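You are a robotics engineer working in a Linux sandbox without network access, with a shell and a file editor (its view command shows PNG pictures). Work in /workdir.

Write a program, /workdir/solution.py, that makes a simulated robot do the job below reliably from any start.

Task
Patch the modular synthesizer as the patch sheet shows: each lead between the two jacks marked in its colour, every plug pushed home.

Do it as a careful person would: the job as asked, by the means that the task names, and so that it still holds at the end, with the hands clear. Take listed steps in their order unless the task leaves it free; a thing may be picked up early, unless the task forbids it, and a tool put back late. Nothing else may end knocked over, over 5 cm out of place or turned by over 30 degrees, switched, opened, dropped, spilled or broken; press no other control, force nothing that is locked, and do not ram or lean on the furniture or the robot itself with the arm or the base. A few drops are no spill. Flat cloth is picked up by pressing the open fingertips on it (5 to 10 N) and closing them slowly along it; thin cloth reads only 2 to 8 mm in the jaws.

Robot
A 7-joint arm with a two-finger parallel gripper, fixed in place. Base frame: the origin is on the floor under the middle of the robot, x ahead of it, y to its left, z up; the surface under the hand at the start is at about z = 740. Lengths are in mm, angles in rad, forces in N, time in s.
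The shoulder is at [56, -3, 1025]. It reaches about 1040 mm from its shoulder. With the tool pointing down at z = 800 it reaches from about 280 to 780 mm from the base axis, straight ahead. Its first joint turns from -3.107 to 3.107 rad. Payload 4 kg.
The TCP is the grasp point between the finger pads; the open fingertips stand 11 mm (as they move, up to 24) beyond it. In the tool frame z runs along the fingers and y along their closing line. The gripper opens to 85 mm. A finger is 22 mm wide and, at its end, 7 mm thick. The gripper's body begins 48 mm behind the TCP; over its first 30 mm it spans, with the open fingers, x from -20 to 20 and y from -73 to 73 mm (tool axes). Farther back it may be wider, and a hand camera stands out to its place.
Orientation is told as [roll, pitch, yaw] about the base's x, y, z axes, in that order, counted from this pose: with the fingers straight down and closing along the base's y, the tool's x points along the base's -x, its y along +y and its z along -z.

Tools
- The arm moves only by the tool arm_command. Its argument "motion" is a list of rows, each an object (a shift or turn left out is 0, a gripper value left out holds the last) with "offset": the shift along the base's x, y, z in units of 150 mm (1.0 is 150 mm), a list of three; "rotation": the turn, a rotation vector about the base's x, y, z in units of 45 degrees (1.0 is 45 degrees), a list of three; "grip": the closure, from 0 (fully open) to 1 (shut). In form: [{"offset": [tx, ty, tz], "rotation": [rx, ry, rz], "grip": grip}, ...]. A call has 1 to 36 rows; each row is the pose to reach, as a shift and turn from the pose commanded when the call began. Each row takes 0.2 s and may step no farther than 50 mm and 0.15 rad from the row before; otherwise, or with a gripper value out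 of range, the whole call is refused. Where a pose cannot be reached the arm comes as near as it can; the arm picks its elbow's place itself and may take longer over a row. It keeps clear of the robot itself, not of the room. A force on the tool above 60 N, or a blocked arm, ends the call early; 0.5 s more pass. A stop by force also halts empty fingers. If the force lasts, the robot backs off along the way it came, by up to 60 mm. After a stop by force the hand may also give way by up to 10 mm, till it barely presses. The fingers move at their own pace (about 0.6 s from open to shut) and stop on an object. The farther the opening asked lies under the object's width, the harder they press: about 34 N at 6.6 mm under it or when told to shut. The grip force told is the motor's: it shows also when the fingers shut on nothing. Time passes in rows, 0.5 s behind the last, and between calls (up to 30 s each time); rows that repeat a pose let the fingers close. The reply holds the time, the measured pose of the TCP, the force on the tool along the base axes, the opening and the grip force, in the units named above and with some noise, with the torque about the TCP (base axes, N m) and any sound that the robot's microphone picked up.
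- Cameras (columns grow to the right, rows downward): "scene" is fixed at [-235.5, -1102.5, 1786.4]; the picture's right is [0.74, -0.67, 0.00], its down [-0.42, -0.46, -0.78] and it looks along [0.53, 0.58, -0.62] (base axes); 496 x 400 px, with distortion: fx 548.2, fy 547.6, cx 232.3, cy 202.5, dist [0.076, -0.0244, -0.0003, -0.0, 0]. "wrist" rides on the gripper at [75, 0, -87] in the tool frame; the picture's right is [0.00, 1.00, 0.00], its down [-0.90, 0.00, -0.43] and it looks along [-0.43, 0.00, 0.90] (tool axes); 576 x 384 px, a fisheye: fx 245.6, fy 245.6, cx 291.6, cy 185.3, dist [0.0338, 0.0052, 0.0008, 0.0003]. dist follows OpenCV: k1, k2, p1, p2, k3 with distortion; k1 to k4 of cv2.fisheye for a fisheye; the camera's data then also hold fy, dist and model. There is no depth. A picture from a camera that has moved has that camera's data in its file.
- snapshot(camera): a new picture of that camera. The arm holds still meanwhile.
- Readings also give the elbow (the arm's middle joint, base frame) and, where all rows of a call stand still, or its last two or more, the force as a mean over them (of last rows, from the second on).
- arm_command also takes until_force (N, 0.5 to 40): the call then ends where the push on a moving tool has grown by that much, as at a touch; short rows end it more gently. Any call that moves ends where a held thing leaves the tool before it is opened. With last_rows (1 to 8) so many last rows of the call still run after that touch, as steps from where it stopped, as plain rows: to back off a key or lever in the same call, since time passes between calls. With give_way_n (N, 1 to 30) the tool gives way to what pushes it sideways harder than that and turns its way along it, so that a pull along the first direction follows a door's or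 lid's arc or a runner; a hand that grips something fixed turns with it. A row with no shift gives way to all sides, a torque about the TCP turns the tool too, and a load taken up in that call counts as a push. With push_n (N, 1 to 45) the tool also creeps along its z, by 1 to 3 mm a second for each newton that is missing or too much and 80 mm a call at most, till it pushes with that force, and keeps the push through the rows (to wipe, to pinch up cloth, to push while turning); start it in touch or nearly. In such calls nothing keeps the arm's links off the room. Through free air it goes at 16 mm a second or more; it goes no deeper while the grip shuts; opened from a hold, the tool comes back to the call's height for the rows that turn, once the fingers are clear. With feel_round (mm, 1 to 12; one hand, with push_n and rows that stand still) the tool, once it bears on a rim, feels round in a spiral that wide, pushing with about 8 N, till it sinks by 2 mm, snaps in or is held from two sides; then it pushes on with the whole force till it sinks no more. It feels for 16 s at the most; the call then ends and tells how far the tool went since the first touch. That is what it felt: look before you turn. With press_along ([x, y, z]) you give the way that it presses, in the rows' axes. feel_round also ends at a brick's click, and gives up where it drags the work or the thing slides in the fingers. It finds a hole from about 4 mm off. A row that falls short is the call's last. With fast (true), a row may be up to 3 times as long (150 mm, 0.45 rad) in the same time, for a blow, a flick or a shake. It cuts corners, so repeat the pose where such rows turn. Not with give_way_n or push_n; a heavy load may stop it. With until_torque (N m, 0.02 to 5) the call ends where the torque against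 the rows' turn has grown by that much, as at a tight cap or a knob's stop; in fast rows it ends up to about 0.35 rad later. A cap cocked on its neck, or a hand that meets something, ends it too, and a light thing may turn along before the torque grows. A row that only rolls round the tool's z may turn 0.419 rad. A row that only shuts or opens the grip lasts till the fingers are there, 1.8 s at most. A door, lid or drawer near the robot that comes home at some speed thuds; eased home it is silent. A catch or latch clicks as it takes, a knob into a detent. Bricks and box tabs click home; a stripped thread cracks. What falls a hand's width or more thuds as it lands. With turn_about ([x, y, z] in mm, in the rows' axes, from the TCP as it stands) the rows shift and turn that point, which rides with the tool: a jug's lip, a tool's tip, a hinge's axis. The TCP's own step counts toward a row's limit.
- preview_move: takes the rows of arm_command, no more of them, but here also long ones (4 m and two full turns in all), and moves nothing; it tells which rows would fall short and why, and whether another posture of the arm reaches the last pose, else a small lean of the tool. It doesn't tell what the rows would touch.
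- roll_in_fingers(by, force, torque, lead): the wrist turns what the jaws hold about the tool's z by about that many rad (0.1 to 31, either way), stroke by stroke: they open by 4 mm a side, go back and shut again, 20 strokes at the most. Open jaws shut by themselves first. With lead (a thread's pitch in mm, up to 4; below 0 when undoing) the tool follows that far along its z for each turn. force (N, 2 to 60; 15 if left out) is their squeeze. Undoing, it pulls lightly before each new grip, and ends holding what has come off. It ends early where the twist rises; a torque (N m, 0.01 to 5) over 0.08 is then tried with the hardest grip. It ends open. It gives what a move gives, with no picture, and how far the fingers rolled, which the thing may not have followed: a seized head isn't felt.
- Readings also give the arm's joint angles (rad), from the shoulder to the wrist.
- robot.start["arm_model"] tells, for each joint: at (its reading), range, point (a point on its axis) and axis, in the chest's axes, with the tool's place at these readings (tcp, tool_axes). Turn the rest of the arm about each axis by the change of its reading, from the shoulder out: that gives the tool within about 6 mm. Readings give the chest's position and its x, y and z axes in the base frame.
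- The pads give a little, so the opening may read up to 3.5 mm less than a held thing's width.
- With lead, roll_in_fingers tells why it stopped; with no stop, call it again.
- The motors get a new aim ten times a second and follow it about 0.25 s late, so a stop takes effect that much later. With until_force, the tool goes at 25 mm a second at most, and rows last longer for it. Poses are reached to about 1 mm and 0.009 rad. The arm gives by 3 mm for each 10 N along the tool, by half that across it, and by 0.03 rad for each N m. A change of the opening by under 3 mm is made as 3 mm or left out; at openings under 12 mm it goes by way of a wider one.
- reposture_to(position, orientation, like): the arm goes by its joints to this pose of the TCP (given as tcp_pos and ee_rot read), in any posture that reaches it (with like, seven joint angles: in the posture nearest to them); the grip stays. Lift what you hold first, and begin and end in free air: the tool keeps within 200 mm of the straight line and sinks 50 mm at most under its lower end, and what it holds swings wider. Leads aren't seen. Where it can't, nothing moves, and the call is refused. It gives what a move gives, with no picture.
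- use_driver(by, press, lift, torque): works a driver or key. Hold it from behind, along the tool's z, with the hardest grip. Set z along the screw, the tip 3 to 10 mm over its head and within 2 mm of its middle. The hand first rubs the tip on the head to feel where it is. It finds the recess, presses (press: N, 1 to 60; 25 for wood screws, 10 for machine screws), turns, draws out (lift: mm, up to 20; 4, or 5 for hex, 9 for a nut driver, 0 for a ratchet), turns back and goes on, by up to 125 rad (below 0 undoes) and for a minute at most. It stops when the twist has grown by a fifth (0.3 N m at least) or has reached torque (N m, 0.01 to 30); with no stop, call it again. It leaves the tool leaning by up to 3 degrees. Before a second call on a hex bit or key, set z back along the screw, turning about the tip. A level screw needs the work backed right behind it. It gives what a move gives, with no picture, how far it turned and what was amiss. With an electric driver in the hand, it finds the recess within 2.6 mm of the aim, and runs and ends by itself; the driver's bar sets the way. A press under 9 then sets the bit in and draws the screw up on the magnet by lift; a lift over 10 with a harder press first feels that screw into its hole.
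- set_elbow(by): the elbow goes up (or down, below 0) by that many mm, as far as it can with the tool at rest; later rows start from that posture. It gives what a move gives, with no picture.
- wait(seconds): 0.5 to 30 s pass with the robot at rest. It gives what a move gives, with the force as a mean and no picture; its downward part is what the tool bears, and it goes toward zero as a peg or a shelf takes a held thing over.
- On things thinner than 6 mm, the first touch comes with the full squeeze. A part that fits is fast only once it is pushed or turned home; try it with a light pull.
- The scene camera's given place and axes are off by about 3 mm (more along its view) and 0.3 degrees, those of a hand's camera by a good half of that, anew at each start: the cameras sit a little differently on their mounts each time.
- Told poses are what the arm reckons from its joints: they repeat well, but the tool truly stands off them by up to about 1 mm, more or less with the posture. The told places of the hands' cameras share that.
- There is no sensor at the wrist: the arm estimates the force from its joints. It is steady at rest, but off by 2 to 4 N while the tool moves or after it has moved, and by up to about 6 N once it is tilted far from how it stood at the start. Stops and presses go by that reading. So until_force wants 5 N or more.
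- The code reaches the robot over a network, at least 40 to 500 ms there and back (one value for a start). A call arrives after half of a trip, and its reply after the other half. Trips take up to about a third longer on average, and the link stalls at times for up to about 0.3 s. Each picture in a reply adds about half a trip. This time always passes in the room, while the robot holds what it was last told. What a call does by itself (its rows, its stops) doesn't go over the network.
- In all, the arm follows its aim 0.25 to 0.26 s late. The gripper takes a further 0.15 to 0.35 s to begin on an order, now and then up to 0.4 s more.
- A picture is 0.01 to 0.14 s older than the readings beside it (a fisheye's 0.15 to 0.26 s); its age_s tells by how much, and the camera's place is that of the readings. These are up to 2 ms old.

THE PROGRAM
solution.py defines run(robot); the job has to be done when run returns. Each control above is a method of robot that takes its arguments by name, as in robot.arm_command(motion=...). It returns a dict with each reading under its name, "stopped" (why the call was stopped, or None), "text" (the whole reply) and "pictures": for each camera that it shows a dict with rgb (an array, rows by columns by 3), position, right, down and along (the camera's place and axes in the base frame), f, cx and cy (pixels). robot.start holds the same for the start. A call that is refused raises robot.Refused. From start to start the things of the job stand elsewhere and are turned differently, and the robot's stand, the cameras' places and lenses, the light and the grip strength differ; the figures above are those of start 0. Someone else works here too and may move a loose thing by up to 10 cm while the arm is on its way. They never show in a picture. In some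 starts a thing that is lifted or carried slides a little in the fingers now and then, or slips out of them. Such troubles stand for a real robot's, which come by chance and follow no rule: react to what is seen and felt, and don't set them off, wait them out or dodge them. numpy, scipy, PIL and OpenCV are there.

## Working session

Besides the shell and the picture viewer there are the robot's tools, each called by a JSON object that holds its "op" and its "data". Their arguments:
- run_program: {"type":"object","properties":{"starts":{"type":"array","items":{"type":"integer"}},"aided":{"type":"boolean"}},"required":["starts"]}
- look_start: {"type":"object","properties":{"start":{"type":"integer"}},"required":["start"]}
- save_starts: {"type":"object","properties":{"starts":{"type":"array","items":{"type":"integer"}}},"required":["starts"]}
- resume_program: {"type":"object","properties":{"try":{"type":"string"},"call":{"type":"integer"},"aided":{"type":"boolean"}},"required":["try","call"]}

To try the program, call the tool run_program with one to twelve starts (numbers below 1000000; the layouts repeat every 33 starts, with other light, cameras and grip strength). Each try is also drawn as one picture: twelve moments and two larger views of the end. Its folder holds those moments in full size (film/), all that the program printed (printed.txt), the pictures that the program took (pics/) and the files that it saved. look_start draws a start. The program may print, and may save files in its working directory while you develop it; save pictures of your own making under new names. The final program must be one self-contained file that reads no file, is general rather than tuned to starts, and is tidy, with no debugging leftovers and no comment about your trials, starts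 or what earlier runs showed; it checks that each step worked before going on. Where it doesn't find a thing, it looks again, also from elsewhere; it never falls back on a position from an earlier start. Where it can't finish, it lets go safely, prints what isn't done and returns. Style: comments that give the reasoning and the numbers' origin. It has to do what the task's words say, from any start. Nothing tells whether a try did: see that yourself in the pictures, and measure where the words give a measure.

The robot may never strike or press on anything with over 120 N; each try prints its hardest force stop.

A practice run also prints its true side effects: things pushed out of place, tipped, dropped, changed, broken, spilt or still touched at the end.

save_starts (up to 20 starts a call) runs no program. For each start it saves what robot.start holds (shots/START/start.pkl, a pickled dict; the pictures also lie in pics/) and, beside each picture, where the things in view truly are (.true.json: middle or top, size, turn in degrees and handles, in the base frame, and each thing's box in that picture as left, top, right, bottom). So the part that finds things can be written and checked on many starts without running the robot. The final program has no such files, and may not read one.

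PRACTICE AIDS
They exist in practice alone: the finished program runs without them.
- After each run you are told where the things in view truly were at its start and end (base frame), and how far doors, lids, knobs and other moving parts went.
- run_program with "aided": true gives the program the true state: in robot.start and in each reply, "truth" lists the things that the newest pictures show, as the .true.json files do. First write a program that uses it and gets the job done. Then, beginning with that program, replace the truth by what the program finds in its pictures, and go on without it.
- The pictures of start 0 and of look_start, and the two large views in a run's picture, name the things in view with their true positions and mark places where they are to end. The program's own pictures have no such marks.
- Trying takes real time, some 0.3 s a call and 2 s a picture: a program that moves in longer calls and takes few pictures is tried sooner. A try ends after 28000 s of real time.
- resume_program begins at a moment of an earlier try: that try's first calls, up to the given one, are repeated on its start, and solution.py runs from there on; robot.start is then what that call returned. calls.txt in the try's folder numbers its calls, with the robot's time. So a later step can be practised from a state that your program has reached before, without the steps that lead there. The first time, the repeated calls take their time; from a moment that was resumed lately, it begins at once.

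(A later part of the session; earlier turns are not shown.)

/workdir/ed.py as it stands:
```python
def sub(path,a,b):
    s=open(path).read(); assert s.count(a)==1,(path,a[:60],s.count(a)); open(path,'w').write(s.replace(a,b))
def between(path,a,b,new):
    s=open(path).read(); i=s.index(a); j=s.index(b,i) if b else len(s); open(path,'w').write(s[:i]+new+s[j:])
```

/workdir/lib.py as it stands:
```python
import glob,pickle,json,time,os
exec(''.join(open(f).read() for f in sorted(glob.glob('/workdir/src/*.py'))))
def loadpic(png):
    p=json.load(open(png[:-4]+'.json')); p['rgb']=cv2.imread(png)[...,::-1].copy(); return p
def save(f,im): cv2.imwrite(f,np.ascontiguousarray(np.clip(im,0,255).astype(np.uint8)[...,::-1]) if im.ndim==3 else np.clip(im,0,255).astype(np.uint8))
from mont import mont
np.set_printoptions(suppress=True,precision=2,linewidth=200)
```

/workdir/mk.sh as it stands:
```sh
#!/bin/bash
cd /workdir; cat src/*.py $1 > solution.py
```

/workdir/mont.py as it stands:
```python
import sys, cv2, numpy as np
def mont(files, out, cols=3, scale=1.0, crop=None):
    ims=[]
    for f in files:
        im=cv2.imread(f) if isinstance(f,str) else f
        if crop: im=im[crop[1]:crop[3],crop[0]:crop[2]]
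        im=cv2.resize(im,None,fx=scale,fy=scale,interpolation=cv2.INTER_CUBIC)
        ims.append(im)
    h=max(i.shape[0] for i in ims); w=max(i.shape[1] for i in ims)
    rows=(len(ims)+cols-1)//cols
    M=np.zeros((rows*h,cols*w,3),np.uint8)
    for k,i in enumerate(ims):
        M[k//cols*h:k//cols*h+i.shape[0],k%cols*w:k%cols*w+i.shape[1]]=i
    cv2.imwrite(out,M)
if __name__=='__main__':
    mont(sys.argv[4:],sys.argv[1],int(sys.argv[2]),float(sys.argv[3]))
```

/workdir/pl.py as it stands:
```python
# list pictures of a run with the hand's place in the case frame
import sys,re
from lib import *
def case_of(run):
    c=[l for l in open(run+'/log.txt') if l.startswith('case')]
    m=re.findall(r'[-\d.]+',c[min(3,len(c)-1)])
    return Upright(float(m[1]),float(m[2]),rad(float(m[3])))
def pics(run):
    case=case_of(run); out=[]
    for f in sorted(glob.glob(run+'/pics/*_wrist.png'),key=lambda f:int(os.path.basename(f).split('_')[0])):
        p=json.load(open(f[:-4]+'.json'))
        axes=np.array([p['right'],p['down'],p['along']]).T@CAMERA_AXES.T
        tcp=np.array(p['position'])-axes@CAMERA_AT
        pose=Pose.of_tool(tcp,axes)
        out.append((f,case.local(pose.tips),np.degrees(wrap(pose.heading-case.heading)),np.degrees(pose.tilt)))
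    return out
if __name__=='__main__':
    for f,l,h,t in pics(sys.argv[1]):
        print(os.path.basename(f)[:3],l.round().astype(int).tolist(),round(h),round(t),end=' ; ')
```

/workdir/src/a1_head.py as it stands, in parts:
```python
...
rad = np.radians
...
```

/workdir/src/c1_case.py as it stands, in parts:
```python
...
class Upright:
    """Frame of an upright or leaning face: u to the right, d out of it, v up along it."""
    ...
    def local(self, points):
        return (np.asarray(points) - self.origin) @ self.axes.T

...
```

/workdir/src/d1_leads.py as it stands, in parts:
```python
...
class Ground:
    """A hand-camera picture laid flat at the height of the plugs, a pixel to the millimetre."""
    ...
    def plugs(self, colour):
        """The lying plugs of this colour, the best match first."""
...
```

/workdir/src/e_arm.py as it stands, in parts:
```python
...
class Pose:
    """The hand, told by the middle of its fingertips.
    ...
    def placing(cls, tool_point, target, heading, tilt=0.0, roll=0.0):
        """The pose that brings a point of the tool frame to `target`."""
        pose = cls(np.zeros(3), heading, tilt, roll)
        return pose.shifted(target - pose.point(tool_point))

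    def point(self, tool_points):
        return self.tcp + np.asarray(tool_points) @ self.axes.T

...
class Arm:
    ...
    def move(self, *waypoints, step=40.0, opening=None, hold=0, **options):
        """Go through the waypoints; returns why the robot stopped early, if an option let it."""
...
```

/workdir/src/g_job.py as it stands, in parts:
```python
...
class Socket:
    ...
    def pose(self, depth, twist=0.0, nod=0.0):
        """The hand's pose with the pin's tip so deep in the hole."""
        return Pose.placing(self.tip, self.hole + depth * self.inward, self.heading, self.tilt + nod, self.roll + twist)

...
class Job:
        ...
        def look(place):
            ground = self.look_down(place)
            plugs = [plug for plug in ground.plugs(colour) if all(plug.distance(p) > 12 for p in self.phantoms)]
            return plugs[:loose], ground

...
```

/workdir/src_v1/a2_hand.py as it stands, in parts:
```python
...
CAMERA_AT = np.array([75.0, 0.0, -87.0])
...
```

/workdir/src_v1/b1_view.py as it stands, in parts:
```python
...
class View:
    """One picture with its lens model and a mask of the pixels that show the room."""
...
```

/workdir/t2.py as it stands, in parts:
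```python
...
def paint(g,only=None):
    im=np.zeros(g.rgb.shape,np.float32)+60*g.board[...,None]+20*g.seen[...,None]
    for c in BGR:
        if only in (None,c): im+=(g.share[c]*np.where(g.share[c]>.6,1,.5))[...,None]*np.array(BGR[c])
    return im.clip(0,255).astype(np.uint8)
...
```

```bash
cd /workdir && cat > t3.py <<'EOF'
from pl import *
from t2 import paint
run='runs/016_start35'; case=case_of(run); L=[]
for n in ('383','401','420'):
    v=View(loadpic(f'{run}/pics/{n}_wrist.png'))
    g=Ground(v,case.point(400,30,0),150)
    ps=g.plugs('orange')
    print(n,[(np.round(m[:4],2).tolist(),m[4],case.local(m[5].middle)[:2].round()) for m in g.notes if m[0]>.6])
    L+=[g.rgb[...,::-1].astype(np.uint8),paint(g)]
mont(L[::2]+L[1::2],'v/a.png',3,1.4)
EOF
python3 t3.py; cat runs/016_start45/printed.txt | head -5; ls runs/016_start45; sed -n '/touch 3.4/,$p' runs/016_start45/log.txt | grep -m8 -B1 '^touch' | cut -c1-100
```

```text
383 [([0.76, 0.4, 1.39, 0.36], np.True_, array([421., -20.])), ([0.76, 0.44, 1.37, 0.36], np.True_, array([391., -19.])), ([0.75, 0.51, 0.19, 0.37], np.True_, array([401., 126.])), ([0.75, 0.3, 1.05, 0.38], np.True_, array([425.,  23.])), ([0.75, 0.48, 1.35, 0.38], np.True_, array([397.,  79.])), ([0.75, 0.52, 1.32, 0.35], np.True_, array([433.,  75.])), ([0.74, 0.37, 1.14, 0.39], np.True_, array([393.,  20.])), ([0.73, 0.48, 0.2, 0.38], np.True_, array([432., 126.])), ([0.72, 0.41, 0.16, 0.32], np.True_, array([415., -64.])), ([0.72, 0.46, 0.16, 0.31], np.True_, array([415., -64.])), ([0.71, 0.41, 0.34, 0.3], np.True_, array([384., -60.])), ([0.69, 0.38, 1.61, 0.36], np.True_, array([430.,  47.]))]
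401 [([0.78, 0.45, 1.55, 0.36], np.True_, array([391., -20.])), ([0.76, 0.49, 0.18, 0.42], np.True_, array([400., 124.])), ([0.75, 0.43, 1.21, 0.44], np.True_, array([397.,  81.])), ([0.75, 0.51, 1.25, 0.38], np.True_, array([434.,  76.])), ([0.75, 0.37, 1.77, 0.34], np.True_, array([421., -21.])), ([0.73, 0.32, 1.32, 0.37], np.True_, array([424.,  22.])), ([0.72, 0.39, 1.2, 0.39], np.True_, array([393.,  24.])), ([0.71, 0.49, 0.23, 0.35], np.True_, array([433., 124.])), ([0.69, 0.42, 0.16, 0.3], np.True_, array([384., -60.])), ([0.68, 0.4, 0.19, 0.29], np.True_, array([415., -64.])), ([0.68, 0.43, 1.58, 0.37], np.True_, array([430.,  47.])), ([0.68, 0.37, 0.18, 0.3], np.True_, array([415., -63.]))]
420 [([0.78, 0.45, 1.21, 0.41], np.True_, array([420., 122.])), ([0.76, 0.43, 1.58, 0.44], np.True_, array([387.,  77.])), ([0.76, 0.47, 1.25, 0.41], np.True_, array([419., 124.])), ([0.75, 0.36, 1.07, 0.46], np.True_, array([377., 127.])), ([0.74, 0.47, 1.07, 0.38], np.True_, array([390., -28.])), ([0.73, 0.39, 1.31, 0.39], np.True_, array([423.,  20.])), ([0.73, 0.36, 1.37, 0.38], np.True_, array([391.,  10.])), ([0.73, 0.4, 1.42, 0.44], np.True_, array([382., 105.])), ([0.73, 0.42, 1.32, 0.42], np.True_, array([389.,  54.])), ([0.72, 0.55, 1.25, 0.42], np.True_, array([427.,  78.])), ([0.71, 0.43, 1.09, 0.4], np.True_, array([420., -11.])), ([0.69, 0.71, 0.06, 0.37], np.True_, array([398., 157.]))]
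green lead, jack 6: a finger came down on something
green lead, jack 6: a finger came down on something
purple lead, jack 5: stopped in row 6: the held thing left the tool; the commanded pose is now the measured one
purple lead, jack 0: the purple plug did not find its jack
purple lead, jack 0: the purple plug did not find its jack
calls.txt
film
film.png
log.txt
pics
printed.txt
solution.py
touch 3.4 level 748.0
--
   t=94.0 p=[118.1, -562.7, 777.3] f=[0.0, 1.0, -0.6] w=24.8 j=[-1.7, 0.8, -0.2, 1.5, -0.0, 0.7, 1.0
touch 3.3 level 748.0
--
   t=113.1 p=[85.5, -541.4, 774.2] f=[0.6, 0.3, -0.4] w=18.1 j=[-1.6, 0.8, -0.1, 1.6, 0.0, 0.7, 1.0]
touch 0.8 level 748.0
--
   t=130.9 p=[97.8, -545.1, 774.6] f=[-0.6, 0.2, 0.0] w=25.1 j=[-1.7, 0.8, -0.1, 1.6, -0.1, 0.6, 1.0
touch 0.6 level 748.0
--
   t=167.3 p=[104.9, -549.5, 774.5] f=[-1.1, 1.7, -0.5] w=25.1 j=[-1.5, 0.8, 0.0, 1.7, -0.2, 0.5, 0.
touch 0.5 level 748.0
--
   t=207.6 p=[132.9, -642.4, 774.8] f=[-1.0, 0.2, 0.4] w=25.7 j=[-1.6, 1.0, -0.1, 1.2, -0.1, 0.8, 0.
touch 0.8 level 748.0
--
   t=247.8 p=[105.8, -592.3, 774.8] f=[-0.7, 2.1, -0.9] w=24.8 j=[-1.4, 0.9, 0.1, 1.5, -0.2, 0.6, 0.
touch 0.8 level 748.0
--
   t=291.1 p=[93.4, -684.2, 775.0] f=[0.3, 0.2, 1.1] w=24.8 j=[-1.6, 1.1, -0.1, 1.0, -0.1, 1.0, 0.8]
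touch 1.0 level 748.0
```

View /workdir/v/a.png

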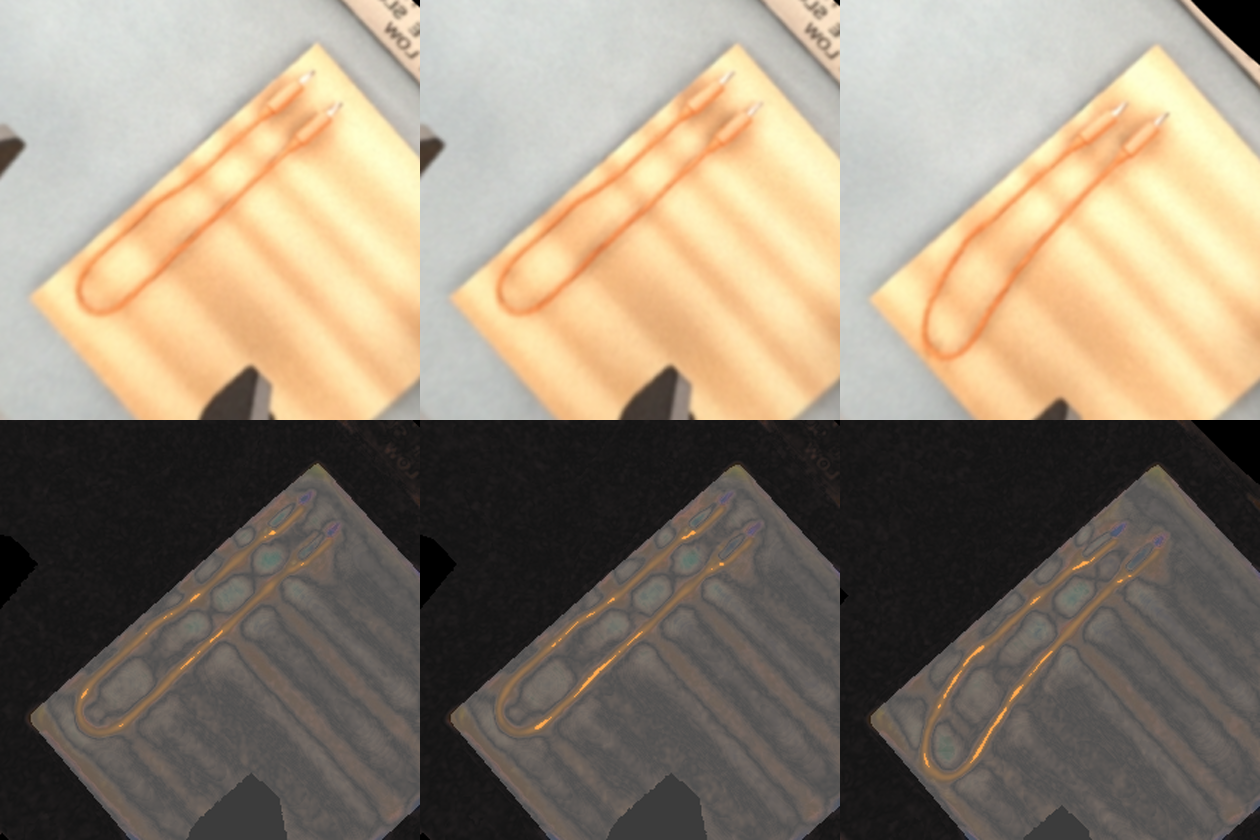

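```bash
cd /workdir && cp -r src src_v2 && for r in 45:253 35:383 102:355 64:87; do s=${r%:*}; c=${r#*:}; grep "^$c " runs/016_start$s/calls.txt; grep '^case' runs/016_start$s/log.txt | tail -1; done
cat > exp/views.py <<'EOF'


def run(robot):
    arm = Arm(robot)
    print(robot.start["t"], arm.pose.tips)
    jobs = JOBS
    (x, y, h), targets = min(jobs, key=lambda j: abs(j[0] - robot.start["t"]))[1:]
    case = Upright(x, y, rad(h))
    for u, d in targets:
        for du, dd, tilt in ((0, 30, 10), (-120, 20, 10), (120, 20, 10), (0, 130, 25), (-100, 80, 20), (100, 80, 20), (0, -40, 0)):
            try:
                arm.move(Pose.placing(CAMERA_AT, case.point(u + du, d + dd, 1035), case.heading, rad(tilt)), opening=85, hold=1)
                arm.look()
            except Trouble as e:
                print(du, dd, e)
EOF
```

```text
253 495.8 s arm_command
case 0.91 [ 293.4 -393.2] -41.62
383 883.6 s snapshot
case 0.90 [ 513.1 -421.4] -45.65
case 0.89 [392.9 363.4] 47.19
87 180.7 s arm_command
case 0.89 [ 464.5 -213. ] -1.78
```

```bash
cd /workdir && tail -22 runs/016_start102/calls.txt | tr '\n' ';'; echo; sed -n '252,257p' runs/016_start45/calls.txt; sed -n '86,89p' runs/016_start64/calls.txt; grep -n 'found orange \[-21' -B1 runs/016_start102/log.txt | cut -c1-60
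```

```text
299 713.5 s snapshot;300 715.7 s arm_command;301 716.1 s snapshot;302 718.2 s arm_command;303 719.2 s arm_command;304 720.5 s arm_command;305 721.6 s arm_command;306 723.3 s arm_command;307 723.7 s snapshot;308 725.8 s arm_command;309 726.2 s snapshot;310 728.3 s arm_command;311 729.4 s arm_command;312 730.4 s arm_command;313 731.5 s arm_command;314 733.4 s arm_command;315 733.8 s snapshot;316 736.3 s arm_command;317 736.7 s snapshot;318 739.0 s arm_command;319 739.4 s snapshot;320 741.4 s arm_command;
252 494.4 s arm_command
253 495.8 s arm_command
254 497.8 s arm_command
255 500.6 s arm_command
256 500.7 s snapshot
257 502.9 s arm_command
86 178.3 s snapshot
87 180.7 s arm_command
88 180.8 s snapshot
89 182.8 s arm_command
360-   t=680.0 p=[290.1, 226.3, 936.4] f=[0.4, -0.4, -0.9] w
361:found orange [-21.  43.] 26
--
374-   t=705.8 p=[289.6, 225.8, 935.7] f=[0.8, 0.0, -1.6] w=
375:found orange [-21.  43.] 26
--
384-   t=715.7 p=[288.7, 279.4, 936.6] f=[2.2, -0.4, -0.5] w
385:found orange [-21.  43.] 28
```

```bash
cd /workdir && python3 - <<'EOF'
from ed import sub
sub('exp/views.py','jobs = JOBS','jobs = [(497.8, (293.4, -393.2, -41.62), [(182, 149), (410, -50)]), (883.6, (513.1, -421.4, -45.65), [(400, -50), (-290, -50), (40, 110)]), (716.1, (392.9, 363.4, 47.19), [(-15, 90)]), (180.8, (464.5, -213.0, -1.78), [(72, 60), (330, -60)])]')
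EOF
./mk.sh exp/views.py
```

```text
(no output)
```

{"op": "resume_program", "data": {"try": "016_start64", "call": 88}}

```text
start 64: the program ran to its end; ended at 212 s after 28 calls; force stops 0; side effects: none; picture: runs/017_start64/film.png
truly, at the start (base frame, mm): red synthesizer lead middle [381.0, 7.0, 750.0]; red mini jack plug middle [504.0, 22.0, 753.0], turned -90.0 degrees; red mini jack plug middle [504.0, -8.0, 753.0], turned -90.0 degrees; orange synthesizer lead middle [385.0, -630.0, 750.0]; orange mini jack plug middle [509.0, -625.0, 753.0], turned -95.0 degrees; orange mini jack plug middle [506.0, -655.0, 753.0], turned -95.0 degrees; blue synthesizer lead middle [395.0, -514.0, 750.0]; blue mini jack plug middle [518.0, -509.0, 753.0], turned -95.0 degrees; blue mini jack plug middle [516.0, -539.0, 753.0], turned -95.0 degrees; purple synthesizer lead middle [390.0, -572.0, 750.0]; purple mini jack plug middle [514.0, -567.0, 753.0], turned -95.0 degrees; purple mini jack plug middle [511.0, -597.0, 753.0], turned -95.0 degrees; yellow synthesizer lead middle [381.0, 65.0, 750.0]; yellow mini jack plug middle [504.0, 80.0, 753.0], turned -90.0 degrees; yellow mini jack plug middle [504.0, 50.0, 753.0], turned -90.0 degrees; green synthesizer lead middle [400.0, -457.0, 750.0]
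truly, at the end (base frame, mm): red synthesizer lead middle [381.0, 7.0, 750.0]; red mini jack plug middle [504.0, 22.0, 753.0], turned -90.0 degrees; orange synthesizer lead middle [385.0, -630.0, 750.0]; orange mini jack plug middle [509.0, -625.0, 753.0], turned -95.0 degrees; orange mini jack plug middle [506.0, -655.0, 753.0], turned -95.0 degrees; blue synthesizer lead middle [394.0, -519.0, 750.0]; blue mini jack plug middle [518.0, -509.0, 753.0], turned -94.0 degrees; blue mini jack plug middle [516.0, -539.0, 753.0], turned -95.0 degrees; purple synthesizer lead middle [390.0, -572.0, 750.0]; purple mini jack plug middle [514.0, -567.0, 753.0], turned -95.0 degrees; purple mini jack plug middle [511.0, -597.0, 753.0], turned -95.0 degrees; yellow synthesizer lead middle [381.0, 65.0, 750.0]; yellow mini jack plug middle [504.0, 80.0, 753.0], turned -90.0 degrees; yellow mini jack plug middle [504.0, 50.0, 753.0], turned -90.0 degrees; green synthesizer lead middle [326.0, -342.0, 761.0]; green mini jack plug middle [433.0, -289.0, 746.0], turned -81.0 degrees
180.8 [ 374.16728694 -474.62335709  911.15733025]
```

{"op": "resume_program", "data": {"try": "016_start45", "call": 254}}

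```text
start 45: the program ran to its end; ended at 526 s after 28 calls; force stops 0; side effects: none; picture: runs/018_start45/film.png
truly, at the start (base frame, mm): red synthesizer lead middle [416.0, -194.0, 750.0]; red mini jack plug middle [513.0, -270.0, 753.0], turned -135.0 degrees; red mini jack plug middle [492.0, -291.0, 753.0], turned -135.0 degrees; orange synthesizer lead middle [-36.0, -657.0, 750.0]; orange mini jack plug middle [60.0, -734.0, 753.0], turned -135.0 degrees; orange mini jack plug middle [39.0, -755.0, 753.0], turned -135.0 degrees; blue synthesizer lead middle [46.0, -575.0, 750.0]; blue mini jack plug middle [143.0, -652.0, 753.0], turned -135.0 degrees; blue mini jack plug middle [121.0, -673.0, 753.0], turned -135.0 degrees; purple synthesizer lead middle [5.0, -616.0, 750.0]; purple mini jack plug middle [102.0, -693.0, 753.0], turned -135.0 degrees; purple mini jack plug middle [80.0, -714.0, 753.0], turned -135.0 degrees; yellow synthesizer lead middle [457.0, -153.0, 750.0]; yellow mini jack plug middle [554.0, -229.0, 753.0], turned -135.0 degrees; yellow mini jack plug middle [533.0, -250.0, 753.0], turned -135.0 degrees; green synthesizer lead middle [87.0, -535.0, 750.0]
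truly, at the end (base frame, mm): red synthesizer lead middle [416.0, -194.0, 750.0]; red mini jack plug middle [513.0, -270.0, 753.0], turned -135.0 degrees; red mini jack plug middle [492.0, -291.0, 753.0], turned -135.0 degrees; orange synthesizer lead middle [-36.0, -657.0, 750.0]; orange mini jack plug middle [60.0, -734.0, 753.0], turned -135.0 degrees; orange mini jack plug middle [39.0, -755.0, 753.0], turned -135.0 degrees; blue synthesizer lead middle [200.0, -313.0, 777.0]; blue mini jack plug middle [255.0, -418.0, 810.0], turned -132.0 degrees; blue mini jack plug middle [311.0, -355.0, 810.0], turned -131.0 degrees; purple synthesizer lead middle [104.0, -390.0, 777.0]; purple mini jack plug middle [212.0, -466.0, 844.0], turned -132.0 degrees; purple mini jack plug middle [20.0, -511.0, 755.0], turned 150.0 degrees; yellow synthesizer lead middle [457.0, -153.0, 750.0]; yellow mini jack plug middle [554.0, -229.0, 753.0], turned -135.0 degrees; yellow mini jack plug middle [533.0, -250.0, 753.0], turned -135.0 degrees; green synthesizer lead middle [125.0, -393.0, 777.0]
497.8 [  60.67784283 -428.67856292  905.18729819]
```

{"op": "resume_program", "data": {"try": "016_start102", "call": 301}}

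```text
start 102: the program ran to its end; ended at 734 s after 13 calls; force stops 0; side effects: none; picture: runs/019_start102/film.png
truly, at the start (base frame, mm): red synthesizer lead middle [193.0, 487.0, 750.0]; orange synthesizer lead middle [650.0, 17.0, 750.0]; orange mini jack plug middle [718.0, 120.0, 753.0], turned -40.0 degrees; orange mini jack plug middle [741.0, 101.0, 753.0], turned -40.0 degrees; blue synthesizer lead middle [562.0, 92.0, 750.0]; blue mini jack plug middle [630.0, 195.0, 753.0], turned -40.0 degrees; blue mini jack plug middle [653.0, 176.0, 753.0], turned -40.0 degrees; purple synthesizer lead middle [606.0, 55.0, 750.0]; purple mini jack plug middle [674.0, 158.0, 753.0], turned -40.0 degrees; purple mini jack plug middle [697.0, 138.0, 753.0], turned -40.0 degrees; yellow synthesizer lead middle [153.0, 528.0, 750.0]; yellow mini jack plug middle [229.0, 625.0, 753.0], turned -45.0 degrees; yellow mini jack plug middle [250.0, 604.0, 753.0], turned -45.0 degrees; green synthesizer lead middle [518.0, 130.0, 750.0]; green mini jack plug middle [586.0, 233.0, 753.0], turned -40.0 degrees; green mini jack plug middle [609.0, 214.0, 753.0], turned -40.0 degrees
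truly, at the end (base frame, mm): red synthesizer lead middle [193.0, 487.0, 750.0]; orange synthesizer lead middle [358.0, 232.0, 786.0]; orange mini jack plug middle [435.0, 309.0, 844.0], turned -43.0 degrees; orange mini jack plug middle [352.0, 347.0, 753.0], turned 16.0 degrees; blue synthesizer lead middle [311.0, 274.0, 776.0]; blue mini jack plug middle [419.0, 324.0, 810.0], turned -43.0 degrees; blue mini jack plug middle [357.0, 382.0, 810.0], turned -43.0 degrees; purple synthesizer lead middle [364.0, 237.0, 787.0]; purple mini jack plug middle [466.0, 280.0, 844.0], turned -43.0 degrees; purple mini jack plug middle [388.0, 353.0, 810.0], turned -42.0 degrees; yellow synthesizer lead middle [153.0, 528.0, 750.0]; yellow mini jack plug middle [229.0, 625.0, 753.0], turned -45.0 degrees; green synthesizer lead middle [392.0, 193.0, 777.0]; green mini jack plug middle [482.0, 266.0, 810.0], turned -43.0 degrees; green mini jack plug middle [451.0, 295.0, 810.0], turned -43.0 degrees; pink synthesizer lead middle [111.0, 569.0, 750.0]
716.1 [291.70197241 282.53236385 912.6872138 ]
0 130 the robot refused a move: row 4 steps farther than a row can; nothing moved
```

{"op": "resume_program", "data": {"try": "016_start35", "call": 383}}

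```text
start 35: the program ran to its end; ended at 936 s after 42 calls; force stops 0; side effects: none; picture: runs/020_start35/film.png
truly, at the start (base frame, mm): red synthesizer lead middle [626.0, -179.0, 750.0]; red mini jack plug middle [695.0, -282.0, 753.0], turned -139.0 degrees; orange synthesizer lead middle [177.0, -669.0, 750.0]; orange mini jack plug middle [279.0, -739.0, 753.0], turned -132.0 degrees; orange mini jack plug middle [259.0, -762.0, 753.0], turned -131.0 degrees; blue synthesizer lead middle [254.0, -582.0, 750.0]; blue mini jack plug middle [356.0, -652.0, 753.0], turned -132.0 degrees; blue mini jack plug middle [336.0, -675.0, 753.0], turned -131.0 degrees; purple synthesizer lead middle [216.0, -626.0, 750.0]; purple mini jack plug middle [317.0, -696.0, 753.0], turned -132.0 degrees; purple mini jack plug middle [297.0, -718.0, 753.0], turned -131.0 degrees; yellow synthesizer lead middle [670.0, -141.0, 750.0]; yellow mini jack plug middle [762.0, -224.0, 753.0], turned -139.0 degrees; yellow mini jack plug middle [739.0, -244.0, 753.0], turned -139.0 degrees; green synthesizer lead middle [292.0, -539.0, 750.0]; green mini jack plug middle [394.0, -609.0, 753.0], turned -132.0 degrees
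truly, at the end (base frame, mm): red synthesizer lead middle [626.0, -179.0, 750.0]; red mini jack plug middle [718.0, -262.0, 753.0], turned -139.0 degrees; red mini jack plug middle [695.0, -282.0, 753.0], turned -139.0 degrees; orange synthesizer lead middle [170.0, -648.0, 750.0]; orange mini jack plug middle [269.0, -732.0, 753.0], turned -134.0 degrees; orange mini jack plug middle [239.0, -740.0, 753.0], turned -129.0 degrees; blue synthesizer lead middle [430.0, -333.0, 776.0]; blue mini jack plug middle [474.0, -443.0, 810.0], turned -136.0 degrees; blue mini jack plug middle [535.0, -384.0, 810.0], turned -135.0 degrees; purple synthesizer lead middle [412.0, -373.0, 791.0]; purple mini jack plug middle [428.0, -488.0, 844.0], turned -136.0 degrees; purple mini jack plug middle [504.0, -413.0, 810.0], turned 44.0 degrees; yellow synthesizer lead middle [670.0, -141.0, 750.0]; yellow mini jack plug middle [762.0, -224.0, 753.0], turned -139.0 degrees; yellow mini jack plug middle [739.0, -244.0, 753.0], turned -139.0 degrees; green synthesizer lead middle [346.0, -408.0, 778.0]
883.6 [ 668.64419027 -180.48704331  911.47424805]
```

```bash
cd /workdir && ls runs/019_start102/pics runs/018_start45/pics | grep png | tr '\n' ' '; python3 - <<'EOF'
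from mont import mont
import glob
f=sorted(glob.glob('runs/019_start102/pics/*_wrist.png'))
mont(f[-6:],'v/a.png',3,0.85)
EOF
```

```text
298_wrist.png 300_wrist.png 302_wrist.png 304_wrist.png 306_wrist.png 308_wrist.png 310_wrist.png 312_wrist.png 314_wrist.png 316_wrist.png 318_wrist.png 320_wrist.png 322_wrist.png 324_wrist.png 347_wrist.png 349_wrist.png 351_wrist.png 353_wrist.png 357_wrist.png 359_wrist.png 361_wrist.png 
```

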